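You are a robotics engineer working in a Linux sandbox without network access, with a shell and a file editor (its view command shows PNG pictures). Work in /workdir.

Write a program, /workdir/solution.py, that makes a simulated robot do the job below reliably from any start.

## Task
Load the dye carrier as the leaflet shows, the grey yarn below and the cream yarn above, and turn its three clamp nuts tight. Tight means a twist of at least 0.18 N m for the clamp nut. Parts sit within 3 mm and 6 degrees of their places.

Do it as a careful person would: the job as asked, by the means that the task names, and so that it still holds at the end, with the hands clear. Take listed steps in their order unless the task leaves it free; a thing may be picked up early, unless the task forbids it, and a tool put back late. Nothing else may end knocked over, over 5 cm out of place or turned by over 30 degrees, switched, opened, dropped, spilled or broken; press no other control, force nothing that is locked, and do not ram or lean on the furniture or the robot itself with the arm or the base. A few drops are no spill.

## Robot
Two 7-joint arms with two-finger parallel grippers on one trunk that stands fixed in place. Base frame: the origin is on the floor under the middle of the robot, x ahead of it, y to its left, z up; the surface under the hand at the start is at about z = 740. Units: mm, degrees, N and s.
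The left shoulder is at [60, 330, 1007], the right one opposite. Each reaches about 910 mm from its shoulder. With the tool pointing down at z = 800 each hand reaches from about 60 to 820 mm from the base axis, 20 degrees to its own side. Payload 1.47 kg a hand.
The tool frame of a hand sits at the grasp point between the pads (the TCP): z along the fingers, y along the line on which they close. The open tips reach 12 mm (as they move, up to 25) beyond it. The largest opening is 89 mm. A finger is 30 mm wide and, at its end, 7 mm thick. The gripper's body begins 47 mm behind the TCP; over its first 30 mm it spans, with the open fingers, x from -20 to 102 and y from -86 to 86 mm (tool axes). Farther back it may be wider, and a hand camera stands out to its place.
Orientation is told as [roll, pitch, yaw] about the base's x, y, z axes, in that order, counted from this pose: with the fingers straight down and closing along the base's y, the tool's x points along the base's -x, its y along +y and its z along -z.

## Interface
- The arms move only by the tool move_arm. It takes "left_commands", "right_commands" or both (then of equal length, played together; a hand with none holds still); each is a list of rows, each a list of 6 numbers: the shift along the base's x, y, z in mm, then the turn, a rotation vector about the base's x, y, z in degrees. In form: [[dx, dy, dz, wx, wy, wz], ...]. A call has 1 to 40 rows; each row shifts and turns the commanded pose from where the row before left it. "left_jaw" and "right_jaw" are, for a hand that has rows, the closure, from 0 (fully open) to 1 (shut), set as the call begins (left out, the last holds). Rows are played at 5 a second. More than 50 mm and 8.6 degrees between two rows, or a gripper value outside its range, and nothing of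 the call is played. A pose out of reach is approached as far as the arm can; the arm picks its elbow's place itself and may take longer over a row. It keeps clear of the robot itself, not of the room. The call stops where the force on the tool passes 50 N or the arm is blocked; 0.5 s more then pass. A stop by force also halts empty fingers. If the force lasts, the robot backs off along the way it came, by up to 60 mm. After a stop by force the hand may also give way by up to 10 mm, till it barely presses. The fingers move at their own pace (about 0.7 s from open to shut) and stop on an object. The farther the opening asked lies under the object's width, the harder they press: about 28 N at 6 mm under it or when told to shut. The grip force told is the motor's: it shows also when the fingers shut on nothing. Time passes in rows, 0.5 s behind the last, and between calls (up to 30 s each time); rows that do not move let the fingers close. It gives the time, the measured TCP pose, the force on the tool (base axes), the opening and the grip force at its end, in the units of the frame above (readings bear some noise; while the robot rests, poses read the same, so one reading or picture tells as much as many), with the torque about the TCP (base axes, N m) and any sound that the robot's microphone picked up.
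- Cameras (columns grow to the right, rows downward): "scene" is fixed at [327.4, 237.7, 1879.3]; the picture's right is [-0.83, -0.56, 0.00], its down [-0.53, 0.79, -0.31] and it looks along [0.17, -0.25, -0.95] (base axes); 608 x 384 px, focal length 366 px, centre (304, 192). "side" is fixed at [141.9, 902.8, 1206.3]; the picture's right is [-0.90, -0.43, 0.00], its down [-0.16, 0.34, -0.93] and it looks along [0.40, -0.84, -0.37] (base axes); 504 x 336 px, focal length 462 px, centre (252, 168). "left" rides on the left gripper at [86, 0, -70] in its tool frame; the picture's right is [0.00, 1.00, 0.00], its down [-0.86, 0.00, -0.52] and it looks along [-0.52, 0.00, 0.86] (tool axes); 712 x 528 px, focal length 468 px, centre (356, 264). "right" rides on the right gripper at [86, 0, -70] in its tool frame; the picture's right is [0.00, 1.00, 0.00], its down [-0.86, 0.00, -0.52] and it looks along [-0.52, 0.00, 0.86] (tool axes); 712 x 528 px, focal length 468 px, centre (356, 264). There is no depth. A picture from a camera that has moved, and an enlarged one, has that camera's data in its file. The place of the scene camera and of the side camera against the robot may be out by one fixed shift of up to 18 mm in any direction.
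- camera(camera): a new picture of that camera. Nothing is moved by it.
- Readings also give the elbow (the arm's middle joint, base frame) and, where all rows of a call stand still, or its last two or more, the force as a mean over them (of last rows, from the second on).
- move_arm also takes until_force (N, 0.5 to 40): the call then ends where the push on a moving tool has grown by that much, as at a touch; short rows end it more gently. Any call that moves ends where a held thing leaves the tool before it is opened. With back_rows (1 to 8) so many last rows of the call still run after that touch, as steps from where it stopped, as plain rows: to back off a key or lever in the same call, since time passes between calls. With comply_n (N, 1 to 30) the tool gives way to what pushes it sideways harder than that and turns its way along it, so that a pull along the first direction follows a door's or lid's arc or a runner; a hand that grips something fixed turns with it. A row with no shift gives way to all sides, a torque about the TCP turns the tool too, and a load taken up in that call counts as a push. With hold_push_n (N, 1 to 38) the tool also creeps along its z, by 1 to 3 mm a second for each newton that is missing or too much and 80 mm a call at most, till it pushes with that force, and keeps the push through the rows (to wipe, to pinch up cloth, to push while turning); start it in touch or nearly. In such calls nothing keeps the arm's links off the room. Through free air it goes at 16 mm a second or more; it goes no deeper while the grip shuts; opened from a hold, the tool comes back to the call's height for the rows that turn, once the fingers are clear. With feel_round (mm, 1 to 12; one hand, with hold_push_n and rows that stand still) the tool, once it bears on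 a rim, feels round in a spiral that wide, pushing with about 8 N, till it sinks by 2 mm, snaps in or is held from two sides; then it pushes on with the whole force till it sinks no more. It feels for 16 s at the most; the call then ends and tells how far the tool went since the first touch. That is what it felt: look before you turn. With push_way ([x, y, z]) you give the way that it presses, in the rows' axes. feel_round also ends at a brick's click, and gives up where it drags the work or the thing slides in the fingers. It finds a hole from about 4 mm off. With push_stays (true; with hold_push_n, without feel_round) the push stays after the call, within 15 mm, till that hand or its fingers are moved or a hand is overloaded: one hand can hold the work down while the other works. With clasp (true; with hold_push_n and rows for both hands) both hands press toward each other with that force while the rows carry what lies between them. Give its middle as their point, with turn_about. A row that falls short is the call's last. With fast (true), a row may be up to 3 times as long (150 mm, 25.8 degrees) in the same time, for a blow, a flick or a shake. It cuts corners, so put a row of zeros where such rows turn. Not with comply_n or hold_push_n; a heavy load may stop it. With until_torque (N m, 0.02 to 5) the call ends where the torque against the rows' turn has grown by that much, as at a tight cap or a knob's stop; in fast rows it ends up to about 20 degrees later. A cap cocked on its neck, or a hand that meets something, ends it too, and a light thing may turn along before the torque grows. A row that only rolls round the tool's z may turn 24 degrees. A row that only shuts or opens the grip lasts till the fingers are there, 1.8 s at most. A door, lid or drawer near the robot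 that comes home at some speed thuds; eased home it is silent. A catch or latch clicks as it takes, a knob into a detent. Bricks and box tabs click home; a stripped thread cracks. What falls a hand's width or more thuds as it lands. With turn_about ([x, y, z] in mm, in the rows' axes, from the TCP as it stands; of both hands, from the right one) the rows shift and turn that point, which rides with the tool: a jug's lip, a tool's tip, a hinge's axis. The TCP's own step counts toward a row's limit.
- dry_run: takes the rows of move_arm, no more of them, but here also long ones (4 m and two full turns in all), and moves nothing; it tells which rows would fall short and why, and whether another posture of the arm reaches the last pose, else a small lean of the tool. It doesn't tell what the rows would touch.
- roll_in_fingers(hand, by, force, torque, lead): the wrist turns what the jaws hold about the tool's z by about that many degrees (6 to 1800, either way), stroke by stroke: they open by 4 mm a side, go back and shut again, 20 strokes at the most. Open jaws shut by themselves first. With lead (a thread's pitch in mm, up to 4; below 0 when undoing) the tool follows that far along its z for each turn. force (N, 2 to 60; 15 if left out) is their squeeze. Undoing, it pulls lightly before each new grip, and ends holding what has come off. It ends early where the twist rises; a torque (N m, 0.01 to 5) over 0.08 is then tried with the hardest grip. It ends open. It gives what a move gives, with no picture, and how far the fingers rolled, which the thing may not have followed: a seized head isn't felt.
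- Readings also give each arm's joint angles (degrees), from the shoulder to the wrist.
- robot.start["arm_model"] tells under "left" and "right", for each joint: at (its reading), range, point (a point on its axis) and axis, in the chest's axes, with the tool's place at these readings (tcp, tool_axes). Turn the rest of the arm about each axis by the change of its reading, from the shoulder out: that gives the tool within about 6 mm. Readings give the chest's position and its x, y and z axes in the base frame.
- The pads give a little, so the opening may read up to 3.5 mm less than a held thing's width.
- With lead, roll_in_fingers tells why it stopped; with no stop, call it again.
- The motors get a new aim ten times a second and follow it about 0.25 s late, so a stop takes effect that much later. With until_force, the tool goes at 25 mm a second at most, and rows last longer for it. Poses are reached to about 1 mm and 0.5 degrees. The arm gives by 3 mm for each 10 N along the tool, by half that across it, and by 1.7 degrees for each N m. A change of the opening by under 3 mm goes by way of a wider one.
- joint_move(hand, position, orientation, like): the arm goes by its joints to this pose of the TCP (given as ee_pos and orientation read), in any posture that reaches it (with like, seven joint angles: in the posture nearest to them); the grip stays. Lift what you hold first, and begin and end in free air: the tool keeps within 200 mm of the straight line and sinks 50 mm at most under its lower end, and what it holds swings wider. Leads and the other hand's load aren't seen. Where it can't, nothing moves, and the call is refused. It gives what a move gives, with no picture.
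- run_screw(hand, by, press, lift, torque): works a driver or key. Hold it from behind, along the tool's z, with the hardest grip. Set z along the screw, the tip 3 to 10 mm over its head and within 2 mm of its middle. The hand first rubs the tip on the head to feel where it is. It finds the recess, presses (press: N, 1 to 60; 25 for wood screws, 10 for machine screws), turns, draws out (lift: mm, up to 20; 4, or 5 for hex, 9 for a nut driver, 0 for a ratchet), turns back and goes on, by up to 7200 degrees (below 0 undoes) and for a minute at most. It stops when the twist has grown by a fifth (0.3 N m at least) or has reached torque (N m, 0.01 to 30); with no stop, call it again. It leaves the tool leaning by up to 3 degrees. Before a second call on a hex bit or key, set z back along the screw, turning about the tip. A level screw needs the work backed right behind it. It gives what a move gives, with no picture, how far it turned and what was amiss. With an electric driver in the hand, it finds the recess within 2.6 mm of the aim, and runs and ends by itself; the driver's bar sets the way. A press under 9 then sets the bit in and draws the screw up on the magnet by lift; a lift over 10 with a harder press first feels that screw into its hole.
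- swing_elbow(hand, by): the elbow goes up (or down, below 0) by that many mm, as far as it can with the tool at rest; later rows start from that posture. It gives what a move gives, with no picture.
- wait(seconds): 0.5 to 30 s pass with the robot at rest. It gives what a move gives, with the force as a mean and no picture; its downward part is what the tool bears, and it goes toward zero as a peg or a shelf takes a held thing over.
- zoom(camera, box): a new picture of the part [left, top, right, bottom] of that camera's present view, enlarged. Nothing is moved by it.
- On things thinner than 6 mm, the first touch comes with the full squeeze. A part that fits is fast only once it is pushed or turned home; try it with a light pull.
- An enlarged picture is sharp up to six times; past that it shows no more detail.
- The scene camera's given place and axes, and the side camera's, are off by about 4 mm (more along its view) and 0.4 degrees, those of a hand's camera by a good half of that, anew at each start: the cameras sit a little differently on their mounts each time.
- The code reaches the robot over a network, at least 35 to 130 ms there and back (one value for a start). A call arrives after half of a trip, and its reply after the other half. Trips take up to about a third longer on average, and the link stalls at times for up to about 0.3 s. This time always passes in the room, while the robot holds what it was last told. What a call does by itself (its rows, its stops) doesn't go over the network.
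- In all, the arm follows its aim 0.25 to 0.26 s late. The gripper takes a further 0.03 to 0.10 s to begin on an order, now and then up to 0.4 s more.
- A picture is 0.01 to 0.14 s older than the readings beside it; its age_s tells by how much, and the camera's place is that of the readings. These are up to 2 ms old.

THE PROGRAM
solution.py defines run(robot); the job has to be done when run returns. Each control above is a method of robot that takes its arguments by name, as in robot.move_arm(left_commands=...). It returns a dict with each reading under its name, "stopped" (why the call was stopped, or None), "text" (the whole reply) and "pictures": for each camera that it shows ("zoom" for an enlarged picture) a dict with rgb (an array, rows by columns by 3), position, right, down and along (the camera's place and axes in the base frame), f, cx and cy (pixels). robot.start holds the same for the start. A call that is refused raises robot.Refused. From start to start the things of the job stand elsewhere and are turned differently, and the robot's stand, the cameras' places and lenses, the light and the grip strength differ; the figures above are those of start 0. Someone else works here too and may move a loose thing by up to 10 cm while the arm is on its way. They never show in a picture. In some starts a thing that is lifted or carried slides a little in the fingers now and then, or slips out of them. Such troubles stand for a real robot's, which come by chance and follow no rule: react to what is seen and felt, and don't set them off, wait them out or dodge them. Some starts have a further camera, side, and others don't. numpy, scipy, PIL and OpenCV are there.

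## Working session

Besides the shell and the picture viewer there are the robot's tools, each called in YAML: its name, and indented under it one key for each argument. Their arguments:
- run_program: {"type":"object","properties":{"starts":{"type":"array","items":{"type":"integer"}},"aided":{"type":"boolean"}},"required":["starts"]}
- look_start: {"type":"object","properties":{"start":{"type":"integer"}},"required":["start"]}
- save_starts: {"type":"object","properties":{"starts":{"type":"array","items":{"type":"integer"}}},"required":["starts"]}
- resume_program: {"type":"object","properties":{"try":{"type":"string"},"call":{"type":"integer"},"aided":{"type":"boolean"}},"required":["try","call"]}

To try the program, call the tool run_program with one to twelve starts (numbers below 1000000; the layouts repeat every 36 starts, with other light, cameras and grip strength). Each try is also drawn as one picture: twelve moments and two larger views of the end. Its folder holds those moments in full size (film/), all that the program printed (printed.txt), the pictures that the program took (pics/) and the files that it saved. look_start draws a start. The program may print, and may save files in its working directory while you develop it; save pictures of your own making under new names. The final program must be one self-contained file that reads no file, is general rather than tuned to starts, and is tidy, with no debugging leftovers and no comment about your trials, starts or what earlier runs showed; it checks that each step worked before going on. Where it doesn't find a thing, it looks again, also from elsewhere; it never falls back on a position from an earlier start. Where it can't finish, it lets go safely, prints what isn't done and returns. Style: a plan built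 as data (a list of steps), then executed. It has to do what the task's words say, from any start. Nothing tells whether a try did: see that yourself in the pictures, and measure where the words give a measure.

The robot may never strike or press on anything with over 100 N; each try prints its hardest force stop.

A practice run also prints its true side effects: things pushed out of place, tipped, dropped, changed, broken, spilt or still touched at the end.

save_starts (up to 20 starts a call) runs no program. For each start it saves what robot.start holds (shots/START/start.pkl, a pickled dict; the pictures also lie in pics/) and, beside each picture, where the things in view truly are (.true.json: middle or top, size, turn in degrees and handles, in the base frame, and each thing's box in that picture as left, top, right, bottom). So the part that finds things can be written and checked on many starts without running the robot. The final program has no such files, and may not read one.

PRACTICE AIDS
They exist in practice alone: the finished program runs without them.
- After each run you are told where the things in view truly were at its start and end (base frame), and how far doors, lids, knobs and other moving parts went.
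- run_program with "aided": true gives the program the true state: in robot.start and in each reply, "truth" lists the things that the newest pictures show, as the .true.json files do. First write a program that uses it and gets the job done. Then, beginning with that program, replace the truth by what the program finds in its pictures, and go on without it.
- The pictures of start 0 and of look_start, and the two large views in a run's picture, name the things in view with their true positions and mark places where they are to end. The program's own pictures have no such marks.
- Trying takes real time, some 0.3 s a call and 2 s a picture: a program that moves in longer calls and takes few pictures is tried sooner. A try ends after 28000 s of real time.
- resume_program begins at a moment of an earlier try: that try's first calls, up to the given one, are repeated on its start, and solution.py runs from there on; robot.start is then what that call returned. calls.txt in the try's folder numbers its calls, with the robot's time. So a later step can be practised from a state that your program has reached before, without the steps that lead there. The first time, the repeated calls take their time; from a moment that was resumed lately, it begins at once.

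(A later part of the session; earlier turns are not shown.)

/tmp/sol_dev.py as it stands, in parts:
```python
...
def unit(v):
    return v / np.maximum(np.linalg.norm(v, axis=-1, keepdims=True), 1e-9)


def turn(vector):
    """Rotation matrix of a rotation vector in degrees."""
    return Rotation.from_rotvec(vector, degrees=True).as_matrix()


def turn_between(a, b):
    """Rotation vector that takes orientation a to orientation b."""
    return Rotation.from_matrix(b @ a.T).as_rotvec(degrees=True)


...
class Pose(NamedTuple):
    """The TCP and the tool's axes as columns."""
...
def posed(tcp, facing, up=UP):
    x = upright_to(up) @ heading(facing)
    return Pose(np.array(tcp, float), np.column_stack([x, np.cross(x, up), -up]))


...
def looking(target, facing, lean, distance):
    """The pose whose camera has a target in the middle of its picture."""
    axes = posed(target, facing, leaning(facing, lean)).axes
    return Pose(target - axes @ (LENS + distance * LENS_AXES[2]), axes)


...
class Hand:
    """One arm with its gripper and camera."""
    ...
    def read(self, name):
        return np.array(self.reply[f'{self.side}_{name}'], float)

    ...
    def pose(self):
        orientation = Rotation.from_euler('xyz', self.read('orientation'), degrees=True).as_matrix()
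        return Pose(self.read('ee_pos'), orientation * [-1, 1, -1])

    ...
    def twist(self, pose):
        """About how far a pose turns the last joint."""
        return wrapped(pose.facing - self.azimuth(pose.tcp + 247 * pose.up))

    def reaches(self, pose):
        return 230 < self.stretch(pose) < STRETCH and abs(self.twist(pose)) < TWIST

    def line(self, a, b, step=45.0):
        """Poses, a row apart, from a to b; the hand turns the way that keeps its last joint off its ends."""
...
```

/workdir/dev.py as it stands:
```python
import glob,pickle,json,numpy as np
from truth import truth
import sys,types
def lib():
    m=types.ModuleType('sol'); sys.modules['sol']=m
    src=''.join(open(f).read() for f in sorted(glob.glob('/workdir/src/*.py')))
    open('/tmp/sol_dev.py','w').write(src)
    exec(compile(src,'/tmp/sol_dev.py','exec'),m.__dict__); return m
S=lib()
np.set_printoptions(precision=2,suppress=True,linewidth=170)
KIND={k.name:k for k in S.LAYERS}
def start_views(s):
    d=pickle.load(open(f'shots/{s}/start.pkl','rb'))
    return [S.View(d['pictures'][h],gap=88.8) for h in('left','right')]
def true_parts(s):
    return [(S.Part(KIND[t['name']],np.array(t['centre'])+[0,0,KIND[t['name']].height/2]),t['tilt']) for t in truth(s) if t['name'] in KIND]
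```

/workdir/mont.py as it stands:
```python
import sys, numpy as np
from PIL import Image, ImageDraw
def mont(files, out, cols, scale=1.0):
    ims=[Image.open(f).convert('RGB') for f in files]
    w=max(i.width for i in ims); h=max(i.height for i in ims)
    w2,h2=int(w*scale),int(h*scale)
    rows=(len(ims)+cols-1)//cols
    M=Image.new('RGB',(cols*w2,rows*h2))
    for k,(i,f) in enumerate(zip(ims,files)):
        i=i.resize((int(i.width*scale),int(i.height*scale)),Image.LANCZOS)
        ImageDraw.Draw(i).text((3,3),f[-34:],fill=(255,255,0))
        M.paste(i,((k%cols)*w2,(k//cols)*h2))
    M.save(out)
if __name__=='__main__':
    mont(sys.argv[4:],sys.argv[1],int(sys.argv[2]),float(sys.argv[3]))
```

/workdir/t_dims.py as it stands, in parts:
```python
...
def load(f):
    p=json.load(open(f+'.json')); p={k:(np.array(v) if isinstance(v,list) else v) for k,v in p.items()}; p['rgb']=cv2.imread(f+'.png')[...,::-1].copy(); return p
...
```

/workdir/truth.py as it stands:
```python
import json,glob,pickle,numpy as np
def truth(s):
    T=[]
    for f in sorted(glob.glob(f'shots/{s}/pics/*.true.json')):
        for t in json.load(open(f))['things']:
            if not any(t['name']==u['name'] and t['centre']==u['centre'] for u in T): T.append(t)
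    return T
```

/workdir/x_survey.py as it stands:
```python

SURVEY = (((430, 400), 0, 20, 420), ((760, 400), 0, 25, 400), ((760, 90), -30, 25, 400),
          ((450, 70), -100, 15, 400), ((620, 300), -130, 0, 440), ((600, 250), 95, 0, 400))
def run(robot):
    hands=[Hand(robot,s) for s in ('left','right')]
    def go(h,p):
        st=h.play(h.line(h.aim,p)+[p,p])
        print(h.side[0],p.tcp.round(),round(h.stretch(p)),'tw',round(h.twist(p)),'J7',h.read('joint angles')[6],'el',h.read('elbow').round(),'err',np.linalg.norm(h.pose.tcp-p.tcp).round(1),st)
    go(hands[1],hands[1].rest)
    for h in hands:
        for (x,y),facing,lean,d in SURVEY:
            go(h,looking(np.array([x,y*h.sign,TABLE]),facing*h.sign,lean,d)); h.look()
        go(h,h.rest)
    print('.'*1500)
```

```bash
cd /workdir; ls runs; head -15 runs/*_start16/printed.txt; python3 mont.py v/a.png 4 0.6 $(ls runs/*_start24/pics/*.png | grep -v 000_)
```

```text
003_start0
004_start4
005_start4
006_start4
007_start4
008_start4
010_start0
010_start15
010_start16
010_start2
010_start24
010_start33
r [ 320. -350. 1080.] 370 tw 24 J7 -104.2 el [  48. -430. 1286.] err 172.5 stopped in row 7 (right hand): the arm was blocked (forearm on something outside); the commanded pose is now the measured one
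l [ 454.  400. 1057.] 356 tw -13 J7 -10.3 el [ -45.  328. 1284.] err 0.7 None
l [ 754.  400. 1038.] 571 tw -7 J7 -10.2 el [ 232.  340. 1250.] err 2.2 None
l [ 755.   93. 1038.] 606 tw -13 J7 -13.0 el [ 263.  274. 1216.] err 1.1 None
l [ 442.   24. 1035.] 464 tw -68 J7 -73.2 el [  90.  307. 1302.] err 1.4 None
l [ 529.  192. 1047.] 503 tw -114 J7 -113.2 el [ 117.  315. 1297.] err 2.8 None
l [ 589.  370. 1013.] 520 tw 91 J7 90.0 el [ 166.  334. 1283.] err 1.4 None
l [ 300.  520. 1080.] 394 tw -58 J7 -40.3 el [ -90.  351. 1264.] err 1.6 None
r [ 454. -400. 1057.] 356 tw 13 J7 -91.4 el [  24. -430. 1283.] err 182.5 stopped in row 5 (right hand): the arm was blocked (forearm on something outside); the commanded pose is now the measured one
r [ 754. -400. 1038.] 571 tw 7 J7 -23.0 el [ 247. -286. 1235.] err 1.2 None
r [ 755.  -93. 1038.] 606 tw 13 J7 -25.9 el [ 250. -220. 1207.] err 3.3 None
r [ 442.  -24. 1035.] 464 tw 68 J7 -71.9 el [  96. -314. 1302.] err 1.0 None
r [ 529. -192. 1047.] 503 tw 114 J7 -113.7 el [ 119. -308. 1300.] err 2.5 None
r [ 589. -370. 1013.] 520 tw -91 J7 80.7 el [ 170. -284. 1277.] err 1.4 None
r [ 320. -350. 1080.] 370 tw 24 J7 45.9 el [  27. -416. 1289.] err 131.8 stopped in row 10 (right hand): the arm was blocked (forearm on something outside); the commanded pose is now the measured one
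```

View /workdir/v/a.png

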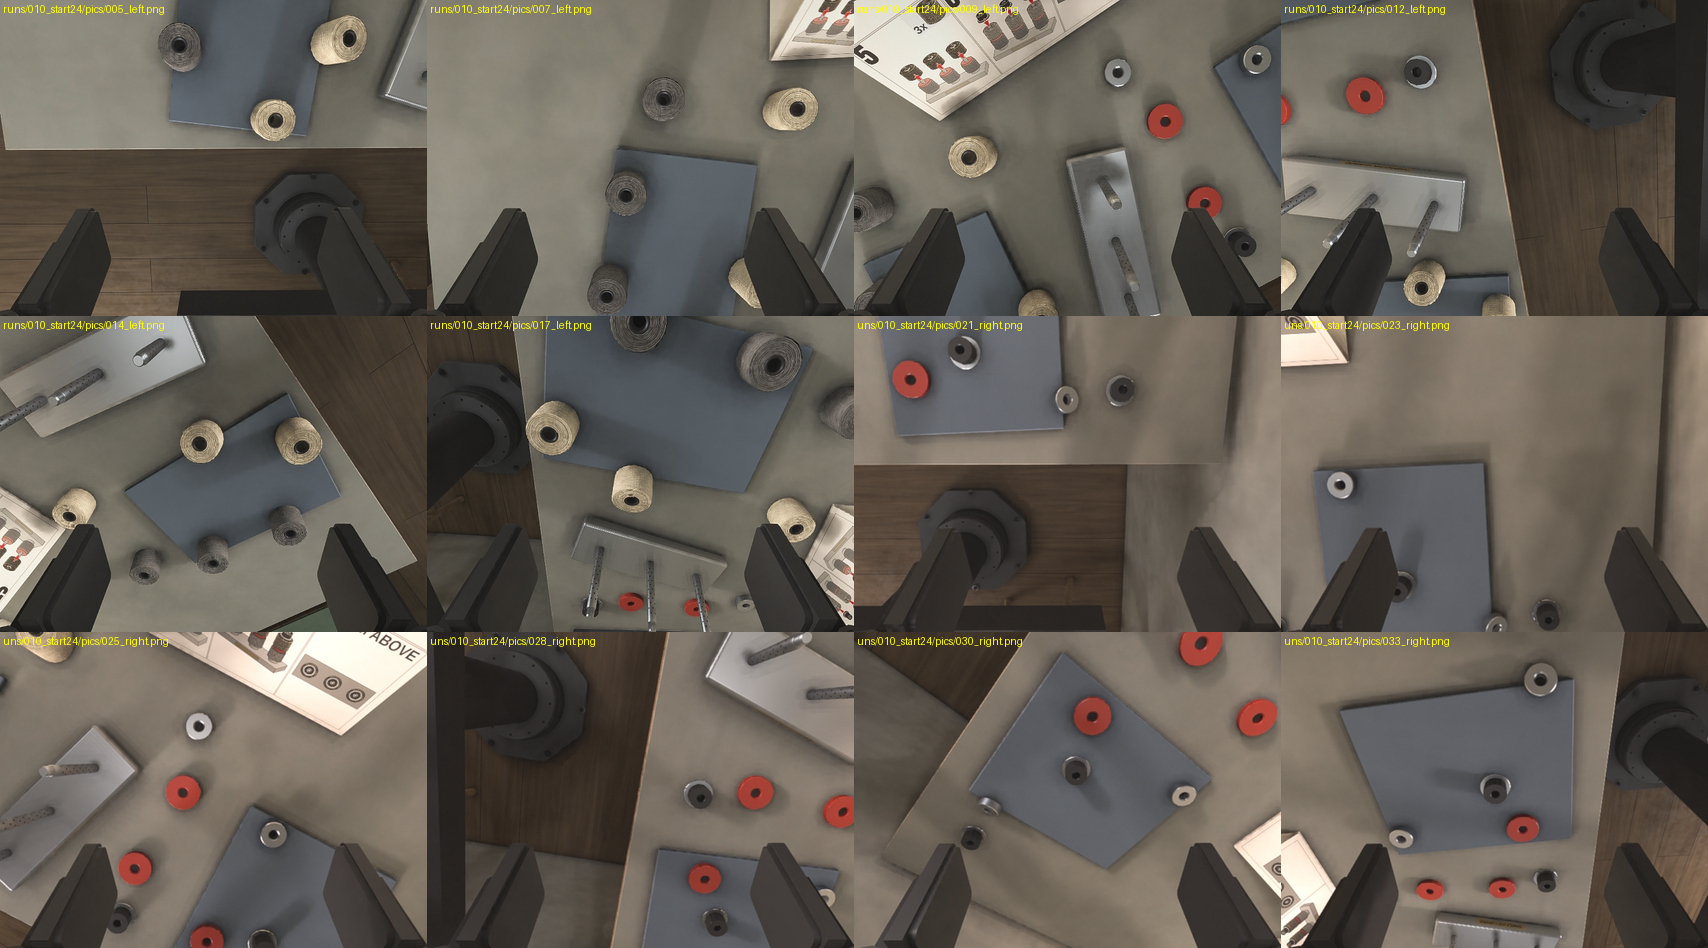

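```bash
cd /workdir; cat > t_ik.py <<'E'
from dev import *
import types,re
from scipy.spatial.transform import Rotation as Rot
exec(open('x_survey.py').read().split('def run')[0])
class Arm:
    def __init__(s,m):
        s.q0=np.array(m['at']); s.pt=np.array(m['point'])+[0,0,1007]; s.ax=S.unit(np.array(m['axis'])); s.tcp=np.array(m['tcp'])+[0,0,1007]; s.R=np.array(m['tool_axes']).T
    def fk(s,q):
        R=np.eye(3); t=np.zeros(3); P=[];A=[]
        for p,a,d in zip(s.pt,s.ax,q-s.q0):
            P.append(R@p+t); A.append(R@a); r=S.turn(a*d); t=t+R@(p-r@p); R=R@r
        return S.Pose(R@s.tcp+t,R@s.R),np.array(P),np.array(A)
    def step(s,q,pose,W=np.ones(7),k=0,q_rest=None):
        for i in range(3):
            p,P,A=s.fk(q); J=np.vstack([np.cross(A,p.tcp-P).T/1000,A.T])
            e=np.r_[(pose.tcp-p.tcp)/1000,np.radians(S.turn_between(p.axes,pose.axes))]
            Ji=(J*W).T@np.linalg.inv((J*W)@J.T+1e-6*np.eye(6))
            q=q+np.degrees(Ji@e)
            if k and i==0: q=q+k*(np.eye(7)-Ji@J)@(q_rest-q)
        return q
if __name__=='__main__':
  for s in (0,2,24,33,15):
    d=pickle.load(open(f'shots/{s}/start.pkl','rb'))
    L=[np.array(re.search(r'el \[(.*?)\]',l).group(1).split(),float) for l in open(f'runs/010_start{s}/printed.txt') if l[0]=='r']
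    print(s,'start',d['right_elbow'],'true',[int(l[1]) for l in L])
    for k in (0,0.02):
      a=Arm(d['arm_model']['right']); h=S.Hand(types.SimpleNamespace(start=d),'right'); q=a.q0.copy(); out=[]
      for p in [h.rest]+[S.looking(np.array([x,-y,740.]),-f,l,dd) for (x,y),f,l,dd in SURVEY]+[h.rest]:
        for w in h.line(h.aim,p)+[p,p]: q=a.step(q,w,k=k,q_rest=a.q0)
        h.aim=p; h.reply=dict(h.reply); h.reply['right_joint angles']=q; out.append(int(a.fk(q)[1][3][1]))
      print('    k',k,out)
  print([ (s,int(pickle.load(open(f'shots/{s}/start.pkl','rb'))['right_elbow'][1]),int(min(t['centre'][1] for t in truth(s)))) for s in range(36)])
E
python3 t_ik.py
```

```text
0 start [43.8, -234.7, 1288.8] true [-312, -307, -352, -281, -307, -315, -340, -344]
    k 0 [-309, -307, -354, -285, -302, -315, -341, -340]
    k 0.02 [-312, -310, -362, -302, -290, -322, -370, -258]
2 start [76.8, -318.9, 1303.4] true [-304, -309, -352, -284, -305, -315, -342, -342]
    k 0 [-306, -305, -356, -286, -302, -315, -342, -337]
    k 0.02 [-298, -295, -356, -277, -306, -313, -322, -392]
24 start [44.6, -399.5, 1294.6] true [-366, -351, -330, -262, -311, -313, -330, -420]
    k 0 [-368, -353, -324, -257, -308, -312, -322, -420]
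    k 0.02 [-363, -349, -322, -248, -311, -309, -295, -475]
33 start [57.8, -487.5, 1263.1] true [-409, -388, -308, -245, -314, -310, -312, -471]
    k 0 [-410, -389, -300, -235, -312, -309, -303, -485]
    k 0.02 [-410, -391, -294, -227, -315, -306, -256, -530]
15 start [88.5, -428.9, 1285.0] true [-420, -396, -300, -235, -310, -310, -306, -473]
    k 0 [-421, -400, -293, -229, -313, -308, -296, -504]
    k 0.02 [-419, -398, -289, -221, -316, -305, -237, -161]
[(0, -234, -482), (1, -471, -524), (2, -318, -417), (3, -448, -487), (4, -431, -501), (5, -397, -569), (6, -475, -460), (7, -481, -451), (8, -325, -431), (9, -489, -470), (10, -471, -440), (11, -342, -369), (12, -394, -464), (13, -482, -437), (14, -513, -579), (15, -428, -379), (16, -411, -406), (17, -344, -297), (18, -333, -344), (19, -325, -416), (20, -323, -362), (21, -335, -405), (22, -350, -445), (23, -431, -383), (24, -399, -474), (25, -357, -411), (26, -444, -459), (27, -403, -460), (28, -348, -375), (29, -430, -528), (30, -468, -466), (31, -462, -476), (32, -159, -597), (33, -487, -540), (34, -528, -438), (35, -497, -488)]
```

```bash
cd /workdir; cat > t_ik2.py <<'E'
from t_ik import *
d=pickle.load(open('shots/16/start.pkl','rb')); a=Arm(d['arm_model']['right']); h=S.Hand(types.SimpleNamespace(start=d),'right')
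rng=np.random.default_rng(0)
def top(q,p):
    for i in range(60):
        _,P,A=a.fk(q); J=np.vstack([np.cross(A,p.tcp-P).T/1000,A.T]); n=np.linalg.svd(J)[2][-1]
        g=(np.cross(A[:3],P[3]-P[:3])[:,2]@n[:3])
        if abs(g)<2: break
        q=a.step(q+n*np.clip(g*0.15,-4,4),p)
    return q
for reset in (0,1):
  q=a.q0.copy(); h.aim=h.pose; res=[]
  q=top(q,h.aim)
  while len(res)<150:
    p=S.posed([rng.uniform(310,750),rng.uniform(-430,200),rng.uniform(800,1000)],rng.uniform(-120,120))
    if not h.reaches(p) or abs(h.twist(p))>120: continue
    h.reply=dict(h.reply); h.reply['right_joint angles']=q; m=0
    for w in h.line(h.aim,p): q=a.step(q,w); m=min(m,a.fk(q)[1][3][1])
    res.append((m,q[2],q[6]+h.twist(p))); h.aim=p
    if reset: q=top(q,p)
  res=np.array(res); print(reset,np.percentile(res,[0,2,10,50,90,100],axis=0).T)
E
python3 t_ik2.py
```

```text
0 [[-578.91 -561.3  -515.7  -350.56 -162.12 -113.41]
 [-157.12 -144.54 -124.37  -81.19  -38.55   -4.05]
 [ -41.19  -38.    -27.06    7.87   30.82   48.13]]
1 [[-418.78 -371.82 -353.11 -322.49 -271.05 -182.04]
 [ -34.94  -23.79  -14.95    1.83   20.22   40.58]
 [ -13.95   -8.44   -4.94    0.5     6.12   11.77]]
```

```bash
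cd /workdir && ls && cat src/a_head.py && cat src/b_view.py
```

```text
__pycache__
base0.py
build.sh
dev.py
mont.py
pics
runs
shots
solution.py
src
start0
t_dims.py
t_ik.py
t_ik2.py
t_look.py
t_ortho.py
truth.py
v
x_survey.py
"""Load the dye carrier: steel seats, grey yarn, red spacers, cream yarn, then three clamp nuts turned tight.

Units are mm, degrees, N and N m; places are in the robot's base frame.
"""
from dataclasses import dataclass, field, replace
from itertools import product
from typing import NamedTuple

import cv2
import numpy as np
from scipy.ndimage import gaussian_filter1d, maximum_filter
from scipy.optimize import least_squares
from scipy.spatial.transform import Rotation


# ---------------------------------------------------------------- the things and the job

@dataclass(frozen=True)
class Kind:
    """A sort of ring-shaped part."""
    name: str
    height: float
    radius: float           # of the wall that the fingers hold
    eye: float              # radius of the plainest circle round the bore
    bite: float             # how far the fingertips go below the top face
    flange: float = 0.0     # radius of a washer under the wall
    grain: float = 0.35     # size of surface detail that is not an edge


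SEAT = Kind('steel seat', 13, 17.8, 7.4, 11)
GREY = Kind('grey yarn package', 42, 26.5, 10, 20, grain=0.9)
SPACER = Kind('red spacer', 9, 23.8, 7.0, 8)
CREAM = Kind('cream yarn package', 42, 26.5, 10, 20, grain=0.9)
NUT = Kind('clamp nut', 21, 15.8, 5.8, 15, flange=20.8)
LAYERS = (SEAT, GREY, SPACER, CREAM, NUT)       # the leaflet's order, from the bottom up

TABLE = 740.0                   # height of the table top
MAT = 9.0                       # thickness of a mat
FLANGE = 3.0                    # thickness of the nut's washer
PLATE = (125.0, 42.5, 24.0)     # half length, half width and height of the carrier's base
SPINDLES = (-85.0, 0.0, 85.0)   # along the base
TIP = 138.0                     # spindle tips over the table
UP = np.array([0.0, 0.0, 1.0])


class Trouble(Exception):
    """A step did not work out; it may be tried again."""


# ---------------------------------------------------------------- geometry

def unit(v):
    return v / np.maximum(np.linalg.norm(v, axis=-1, keepdims=True), 1e-9)


def turn(vector):
    """Rotation matrix of a rotation vector in degrees."""
    return Rotation.from_rotvec(vector, degrees=True).as_matrix()


def turn_between(a, b):
    """Rotation vector that takes orientation a to orientation b."""
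    return Rotation.from_matrix(b @ a.T).as_rotvec(degrees=True)


def angle_between(a, b):
    return np.degrees(np.arccos(np.clip(a @ b, -1, 1)))


def upright_to(axis):
    """The shortest rotation that takes the vertical to an axis."""
    return turn(unit(np.cross(UP, axis)) * angle_between(UP, axis))


def heading(degrees):
    return np.array([np.cos(np.radians(degrees)), np.sin(np.radians(degrees)), 0.0])


def apart(a, b):
    """Distance as seen from above."""
    return np.hypot(a[..., 0] - b[..., 0], a[..., 1] - b[..., 1])


def grid(box, step, z):
    """Points of a level grid over (x0, x1, y0, y1); rows follow x and columns y."""
    x, y = np.meshgrid(np.arange(box[0], box[1], step), np.arange(box[2], box[3], step), indexing='ij')
    return np.stack([x, y, np.full(x.shape, float(z))], -1)


def tip_reach(gap):
    """How far the fingertips stand beyond the TCP at an opening."""
    return np.interp(gap, [0, 27, 36, 45, 53, 63, 71, 89], [24.8, 25, 24.4, 23.5, 22.4, 20.6, 18.4, 12.2])


class Drum(NamedTuple):
    """A solid cylinder, with an optional circle drawn on its top."""
    foot: np.ndarray
    axis: np.ndarray
    radius: float
    height: float
    eye: float = 0.0

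    def outline(self, lens):
        """Points and tangents of its rims and of its two sides as seen from a lens."""
        u = unit(np.cross(self.axis, lens - self.foot + 1e-6))
        v = np.cross(self.axis, u)
        top = self.foot + self.height * self.axis
        points, tangents = [], []
        for centre, radius in ((top, self.radius), (self.foot, self.radius), (top, self.eye)):
            if radius:
                a = np.linspace(0, 2 * np.pi, int(24 + radius), endpoint=False)[:, None]
                points.append(centre + radius * (np.cos(a) * u + np.sin(a) * v))
                tangents.append(np.cos(a) * v - np.sin(a) * u)
        along = np.arange(2, self.height - 1, 3.0)[:, None] * self.axis
        s = min(self.radius / max(abs((lens - self.foot) @ v), 1e-6), 1.0)
        for side in (-1, 1):
            points.append(self.foot + along + self.radius * (side * np.sqrt(1 - s * s) * u - s * v))
            tangents.append(np.broadcast_to(self.axis, along.shape))
        return np.vstack(points), np.vstack(tangents)

    def hides(self, points, lens):
        """Which points lie behind or inside it."""
        start, way = points - self.foot, lens - points
        h, dh = start @ self.axis, way @ self.axis + 1e-9
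        p, dp = start - h[..., None] * self.axis, way - dh[..., None] * self.axis
        t0, t1 = (0.2 - h) / dh, (self.height - 0.2 - h) / dh
        first, last = np.maximum(np.minimum(t0, t1), 0), np.minimum(np.maximum(t0, t1), 1)
        t = np.clip(-(p * dp).sum(-1) / ((dp * dp).sum(-1) + 1e-9), first, last)
        return (first < last) & (np.linalg.norm(p + t[..., None] * dp, axis=-1) < self.radius - 0.1)


def box_hides(low, high, points, lens):
    """Which points lie behind an axis-parallel box."""
    way = lens - points + 1e-9
    a, b = (np.array(low) - points) / way, (np.array(high) - points) / way
    return np.maximum(np.minimum(a, b).max(-1), 0) < np.minimum(np.maximum(a, b).min(-1), 1)


@dataclass(eq=False)
class Part:
    """One part: the middle of its top face and its axis."""
    kind: Kind
    top: np.ndarray
    axis: np.ndarray = field(default_factory=lambda: UP)

    @property
    def foot(self):
        return self.top - self.kind.height * self.axis

    @property
    def middle(self):
        return (self.top + self.foot) / 2

    @property
    def tilt(self):
        return angle_between(self.axis, UP)

    @property
    def pivot(self):
        return self.top

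    @property
    def grain(self):
        return self.kind.grain

    def drums(self):
        k = self.kind
        if not k.flange:
            return [Drum(self.foot, self.axis, k.radius, k.height, k.eye)]
        return [Drum(self.foot, self.axis, k.flange, FLANGE),
                Drum(self.foot + FLANGE * self.axis, self.axis, k.radius, k.height - FLANGE, k.eye)]

    def outline(self, lens):
        return [np.vstack(a) for a in zip(*(d.outline(lens) for d in self.drums()))]

    def moved(self, shift, rotation=(0, 0, 0)):
        return replace(self, top=self.top + shift, axis=turn(rotation) @ self.axis)


# ---------------------------------------------------------------- pictures

LENS = np.array([85.6, 0.0, -70.0])     # a hand camera's nominal place and axes in the tool frame
LENS_AXES = np.array([[0, 1, 0], [-0.8565, 0, -0.5162], [-0.5162, 0, 0.8565]])


class View:
    """A picture with its camera. `mount` is a hand camera's true shift and turn, in its own axes."""

    def __init__(self, picture, mount=None, gap=None, held=None):
        self.light = np.log(picture['rgb'].astype(np.float32) + 12)
        self.f, self.centre = picture['f'], np.array([picture['cx'], picture['cy']]) - 0.5
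        self.given_lens = np.array(picture['position'], float)
        self.given_axes = np.array([picture['right'], picture['down'], picture['along']], float)
        self.mount = np.zeros(6) if mount is None else mount
        self.gap, self.held = gap, held

    @property
    def lens(self):
        return self.given_lens + self.mount[:3] @ self.given_axes

    @property
    def axes(self):
        return turn(self.mount[3:]).T @ self.given_axes

    @property
    def tool(self):
        """Place and orientation of the tool that carries the camera."""
        orientation = self.given_axes.T @ LENS_AXES
        return self.given_lens - orientation @ LENS, orientation

    def project(self, points):
        local = (points - self.lens) @ self.axes.T
        return self.centre + self.f * local[..., :2] / np.maximum(local[..., 2:], 1)

    def at_height(self, point, z):
        """Where the line of sight through a point meets a height."""
        way = point - self.lens
        return self.lens + way * ((z - self.lens[2]) / way[..., 2])[..., None]

    def shows(self, points, margin=4):
        """Which points are in the picture, and not behind the fingers or what they hold."""
        pixel = self.project(points)
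        seen = ((pixel > margin) & (pixel < np.array(self.light.shape[1::-1]) - 1 - margin)).all(-1)
        if self.gap is not None:
            tcp, orientation = self.tool
            local, lens = (points - tcp) @ orientation, (self.lens - tcp) @ orientation
            half, tip = self.gap / 2, tip_reach(self.gap)
            for side, (inner, outer, end) in product((-1, 1), ((0, 12, 2), (0, 19, -10), (0, 34, -30))):
                flip = np.array([1, side, 1])
                seen &= ~box_hides((-17, half + inner, -60), (18, half + outer, tip + end), local * flip, lens * flip)
        for drum in self.held.drums() if self.held else ():
            seen &= ~drum._replace(radius=drum.radius + 2).hides(points, self.lens)
        return seen

    def sample(self, points):
        """Log colours at a two-dimensional array of points."""
        pixel = self.project(points).astype(np.float32)
        return cv2.remap(self.light, pixel[..., 0], pixel[..., 1], cv2.INTER_LINEAR, borderMode=cv2.BORDER_REPLICATE)


def edge_field(view, points):
    """Edges of the picture laid on a grid: doubled gradient directions, of length near 1 where an edge is plain."""
    light = cv2.GaussianBlur(view.sample(points), (0, 0), 0.8)
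    gradient = cv2.Sobel(light, -1, 0, 1, scale=1 / 8) + 1j * cv2.Sobel(light, -1, 1, 0, scale=1 / 8)
    seen = cv2.erode(view.shows(points).astype(np.uint8), np.ones((3, 3)))
    return seen * (gradient ** 2).mean(-1) / ((abs(gradient) ** 2).mean(-1) + 0.014 ** 2)


def match(edges, pattern):
    """Correlation of an edge field with a pattern of doubled normals."""
    pattern = pattern / abs(pattern).sum()
    return sum(cv2.filter2D(np.float32(take(edges)), -1, np.float32(take(pattern)), borderType=cv2.BORDER_CONSTANT)
               for take in (np.real, np.imag))


def ring_pattern(radius, step):
    n = np.arange(-int(radius / step) - 3, int(radius / step) + 4) * step
    z = n[:, None] + 1j * n[None, :]
    return np.exp(-0.5 * ((abs(z) - radius) / 0.9) ** 2 + 2j * np.angle(z))


def face_look(view, part):
    """Redness, yellowness, brightness and roughness of a part's top face, and the darkness of its bore."""
    k, frame = part.kind, upright_to(part.axis)
    a = np.linspace(0, 360, 40, endpoint=False)
    circle = heading(0) * np.cos(np.radians(a))[:, None] + heading(90) * np.sin(np.radians(a))[:, None]

    def band(r0, r1):
        return view.sample(part.top + np.linspace(r0, r1, 12)[:, None, None] * (circle @ frame.T))

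    face, bore, around = band(k.eye + 2, k.radius - 2), band(0, 5), band(k.radius + 14, k.radius + 24)
    r, g, b = np.median(face, (0, 1))
    rough = abs(np.diff(face.mean(-1), axis=0)).mean()
    level = (r + g + b) / 3
    return r - g, r - b, level - np.median(around.mean(-1)), rough, level - np.percentile(bore.mean(-1), 25)
```

```bash
cd /workdir && cat src/e_hand.py && cat x_survey.py dev.py truth.py build.sh mont.py t_ik.py
```

```text
# ---------------------------------------------------------------- one arm

OPENING = 88.8      # of the open gripper
STRETCH = 641.0     # farthest that the wrist is taken from the shoulder
TWIST = 150.0       # most that the last joint is turned either way


class Pose(NamedTuple):
    """The TCP and the tool's axes as columns."""
    tcp: np.ndarray
    axes: np.ndarray

    @property
    def up(self):
        return -self.axes[:, 2]

    @property
    def facing(self):
        """Heading of the side that carries the camera."""
        x = upright_to(self.up).T @ self.axes[:, 0]
        return np.degrees(np.arctan2(x[1], x[0]))

    def shifted(self, shift):
        return Pose(self.tcp + shift, self.axes)

    def turned(self, rotation, about):
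        r = turn(rotation)
        return Pose(about + r @ (self.tcp - about), r @ self.axes)

    def carry(self, part):
        """A part given in the tool frame, in the base frame."""
        return replace(part, top=self.tcp + self.axes @ part.top, axis=self.axes @ part.axis)

    def inside(self, part):
        """A part given in the base frame, in the tool frame."""
        return replace(part, top=(part.top - self.tcp) @ self.axes, axis=part.axis @ self.axes)


def posed(tcp, facing, up=UP):
    x = upright_to(up) @ heading(facing)
    return Pose(np.array(tcp, float), np.column_stack([x, np.cross(x, up), -up]))


def leaning(facing, lean):
    """The tool's up direction when its camera side is raised by `lean`."""
    return np.cos(np.radians(lean)) * UP - np.sin(np.radians(lean)) * heading(facing)


def looking(target, facing, lean, distance):
    """The pose whose camera has a target in the middle of its picture."""
    axes = posed(target, facing, leaning(facing, lean)).axes
    return Pose(target - axes @ (LENS + distance * LENS_AXES[2]), axes)


def wrapped(degrees):
    return (degrees + 180) % 360 - 180


class Hand:
    """One arm with its gripper and camera."""

    def __init__(self, robot, side):
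        self.robot, self.side = robot, side
        self.sign = 1 if side == 'left' else -1
        self.shoulder = np.array([60.0, 330.0 * self.sign, 1007.0])
        self.rest = posed((300, 520, 1080), -20) if side == 'left' else posed((320, -350, 1080), 20)
        self.mount = np.zeros(6)
        self.held = None        # what it holds, in the tool frame
        self.reply = robot.start
        self.aim = self.pose    # the commanded pose

    def read(self, name):
        return np.array(self.reply[f'{self.side}_{name}'], float)

    @property
    def pose(self):
        orientation = Rotation.from_euler('xyz', self.read('orientation'), degrees=True).as_matrix()
        return Pose(self.read('ee_pos'), orientation * [-1, 1, -1])

    @property
    def gap(self):
        return float(self.read('finger_gap'))

    def azimuth(self, point):
        return np.degrees(np.arctan2(point[1] - self.shoulder[1], point[0] - self.shoulder[0]))

    def wrist(self, pose):
        joint = pose.tcp + 247 * pose.up
        out = joint - self.shoulder
        return joint - 76 * unit(out - (out @ pose.up) * pose.up)

    def stretch(self, pose):
        return np.linalg.norm(self.wrist(pose) - self.shoulder)

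    def twist(self, pose):
        """About how far a pose turns the last joint."""
        return wrapped(pose.facing - self.azimuth(pose.tcp + 247 * pose.up))

    def reaches(self, pose):
        return 230 < self.stretch(pose) < STRETCH and abs(self.twist(pose)) < TWIST

    def line(self, a, b, step=45.0):
        """Poses, a row apart, from a to b; the hand turns the way that keeps its last joint off its ends."""
        twist = self.twist(a)
        if a is self.aim:
            joint = self.sign * self.read('joint angles')[6]
            twist = joint + wrapped(twist - joint)
        swing = wrapped(b.facing - a.facing)
        expected = self.twist(b) - twist + self.azimuth(b.tcp) - self.azimuth(a.tcp)
        swing += 360 * round((expected - swing) / 360)
        count = max(np.linalg.norm(b.tcp - a.tcp) / step, (abs(swing) + angle_between(a.up, b.up)) / 7.5, 1)
        return [posed(a.tcp + t * (b.tcp - a.tcp), a.facing + t * swing, unit(a.up + t * (b.up - a.up)))
                for t in np.linspace(0, 1, int(np.ceil(count)) + 1)[1:]]

    def play(self, poses, gap=None, **options):
        """Move through the poses, one a row. Returns why the move was stopped, or None."""
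        if gap is not None:
            options[f'{self.side}_jaw'] = float(np.clip(1 - gap / OPENING, 0, 1))
        for first in range(0, len(poses), 40):
            chunk = poses[first:first + 40]
            options[f'{self.side}_commands'] = [np.r_[b.tcp - a.tcp, turn_between(a.axes, b.axes)].tolist()
                                                for a, b in zip([self.aim] + chunk, chunk)]
            self.reply = self.robot.move_arm(**options)
            if self.reply['stopped']:
                self.aim = self.pose
                return self.reply['stopped']
            self.aim = chunk[-1]
        return None

    def slide(self, shift, step=10.0, **options):
        """Shift the hand in a straight line."""
        count = max(int(np.ceil(np.linalg.norm(shift) / step)), 1)
        return self.play([self.aim.shifted(shift * (i + 1) / count) for i in range(count)] + [self.aim.shifted(shift)],
                         **options)

    def grip(self, gap):
        self.play([self.aim], gap=gap)

    def settle(self, target, within=0.5):
        """Correct what is left between the measured pose and a target close by."""
        for _ in range(4):
            shift, rotation = target.tcp - self.pose.tcp, turn_between(self.pose.axes, target.axes)
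            if np.linalg.norm(shift) < within and np.linalg.norm(rotation) < 0.5:
                return
            if np.linalg.norm(shift) > 12 or np.linalg.norm(rotation) > 6:
                raise Trouble(f'the {self.side} hand did not get to its place')
            corrected = Pose(self.aim.tcp + 0.9 * shift, turn(0.9 * rotation) @ self.aim.axes)
            self.play([corrected, corrected])

    def look(self):
        picture = self.robot.camera(camera=self.side)['pictures'][self.side]
        return View(picture, self.mount, self.gap, self.pose.carry(self.held) if self.held else None)

SURVEY = (((430, 400), 0, 20, 420), ((760, 400), 0, 25, 400), ((760, 90), -30, 25, 400),
          ((450, 70), -100, 15, 400), ((620, 300), -130, 0, 440), ((600, 250), 95, 0, 400))
def run(robot):
    hands=[Hand(robot,s) for s in ('left','right')]
    def go(h,p):
        st=h.play(h.line(h.aim,p)+[p,p])
        print(h.side[0],p.tcp.round(),round(h.stretch(p)),'tw',round(h.twist(p)),'J7',h.read('joint angles')[6],'el',h.read('elbow').round(),'err',np.linalg.norm(h.pose.tcp-p.tcp).round(1),st)
    go(hands[1],hands[1].rest)
    for h in hands:
        for (x,y),facing,lean,d in SURVEY:
            go(h,looking(np.array([x,y*h.sign,TABLE]),facing*h.sign,lean,d)); h.look()
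        go(h,h.rest)
    print('.'*1500)
import glob,pickle,json,numpy as np
from truth import truth
import sys,types
def lib():
    m=types.ModuleType('sol'); sys.modules['sol']=m
    src=''.join(open(f).read() for f in sorted(glob.glob('/workdir/src/*.py')))
    open('/tmp/sol_dev.py','w').write(src)
    exec(compile(src,'/tmp/sol_dev.py','exec'),m.__dict__); return m
S=lib()
np.set_printoptions(precision=2,suppress=True,linewidth=170)
KIND={k.name:k for k in S.LAYERS}
def start_views(s):
    d=pickle.load(open(f'shots/{s}/start.pkl','rb'))
    return [S.View(d['pictures'][h],gap=88.8) for h in('left','right')]
def true_parts(s):
    return [(S.Part(KIND[t['name']],np.array(t['centre'])+[0,0,KIND[t['name']].height/2]),t['tilt']) for t in truth(s) if t['name'] in KIND]
import json,glob,pickle,numpy as np
def truth(s):
    T=[]
    for f in sorted(glob.glob(f'shots/{s}/pics/*.true.json')):
        for t in json.load(open(f))['things']:
            if not any(t['name']==u['name'] and t['centre']==u['centre'] for u in T): T.append(t)
    return T
#!/bin/sh
# build.sh [extra.py]: solution.py from the sources, optionally with a trial's own run()
cd /workdir; cat src/*.py $1 > solution.py; python3 -m py_compile solution.py
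import sys, numpy as np
from PIL import Image, ImageDraw
def mont(files, out, cols, scale=1.0):
    ims=[Image.open(f).convert('RGB') for f in files]
    w=max(i.width for i in ims); h=max(i.height for i in ims)
    w2,h2=int(w*scale),int(h*scale)
    rows=(len(ims)+cols-1)//cols
    M=Image.new('RGB',(cols*w2,rows*h2))
    for k,(i,f) in enumerate(zip(ims,files)):
        i=i.resize((int(i.width*scale),int(i.height*scale)),Image.LANCZOS)
        ImageDraw.Draw(i).text((3,3),f[-34:],fill=(255,255,0))
        M.paste(i,((k%cols)*w2,(k//cols)*h2))
    M.save(out)
if __name__=='__main__':
    mont(sys.argv[4:],sys.argv[1],int(sys.argv[2]),float(sys.argv[3]))
from dev import *
import types,re
from scipy.spatial.transform import Rotation as Rot
exec(open('x_survey.py').read().split('def run')[0])
class Arm:
    def __init__(s,m):
        s.q0=np.array(m['at']); s.pt=np.array(m['point'])+[0,0,1007]; s.ax=S.unit(np.array(m['axis'])); s.tcp=np.array(m['tcp'])+[0,0,1007]; s.R=np.array(m['tool_axes']).T
    def fk(s,q):
        R=np.eye(3); t=np.zeros(3); P=[];A=[]
        for p,a,d in zip(s.pt,s.ax,q-s.q0):
            P.append(R@p+t); A.append(R@a); r=S.turn(a*d); t=t+R@(p-r@p); R=R@r
        return S.Pose(R@s.tcp+t,R@s.R),np.array(P),np.array(A)
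    def step(s,q,pose,W=np.ones(7),k=0,q_rest=None):
        for i in range(3):
            p,P,A=s.fk(q); J=np.vstack([np.cross(A,p.tcp-P).T/1000,A.T])
            e=np.r_[(pose.tcp-p.tcp)/1000,np.radians(S.turn_between(p.axes,pose.axes))]
            Ji=(J*W).T@np.linalg.inv((J*W)@J.T+1e-6*np.eye(6))
            q=q+np.degrees(Ji@e)
            if k and i==0: q=q+k*(np.eye(7)-Ji@J)@(q_rest-q)
        return q
if __name__=='__main__':
  for s in (0,2,24,33,15):
    d=pickle.load(open(f'shots/{s}/start.pkl','rb'))
    L=[np.array(re.search(r'el \[(.*?)\]',l).group(1).split(),float) for l in open(f'runs/010_start{s}/printed.txt') if l[0]=='r']
    print(s,'start',d['right_elbow'],'true',[int(l[1]) for l in L])
    for k in (0,0.02):
      a=Arm(d['arm_model']['right']); h=S.Hand(types.SimpleNamespace(start=d),'right'); q=a.q0.copy(); out=[]
      for p in [h.rest]+[S.looking(np.array([x,-y,740.]),-f,l,dd) for (x,y),f,l,dd in SURVEY]+[h.rest]:
        for w in h.line(h.aim,p)+[p,p]: q=a.step(q,w,k=k,q_rest=a.q0)
        h.aim=p; h.reply=dict(h.reply); h.reply['right_joint angles']=q; out.append(int(a.fk(q)[1][3][1]))
      print('    k',k,out)
  print([ (s,int(pickle.load(open(f'shots/{s}/start.pkl','rb'))['right_elbow'][1]),int(min(t['centre'][1] for t in truth(s)))) for s in range(36)])
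```

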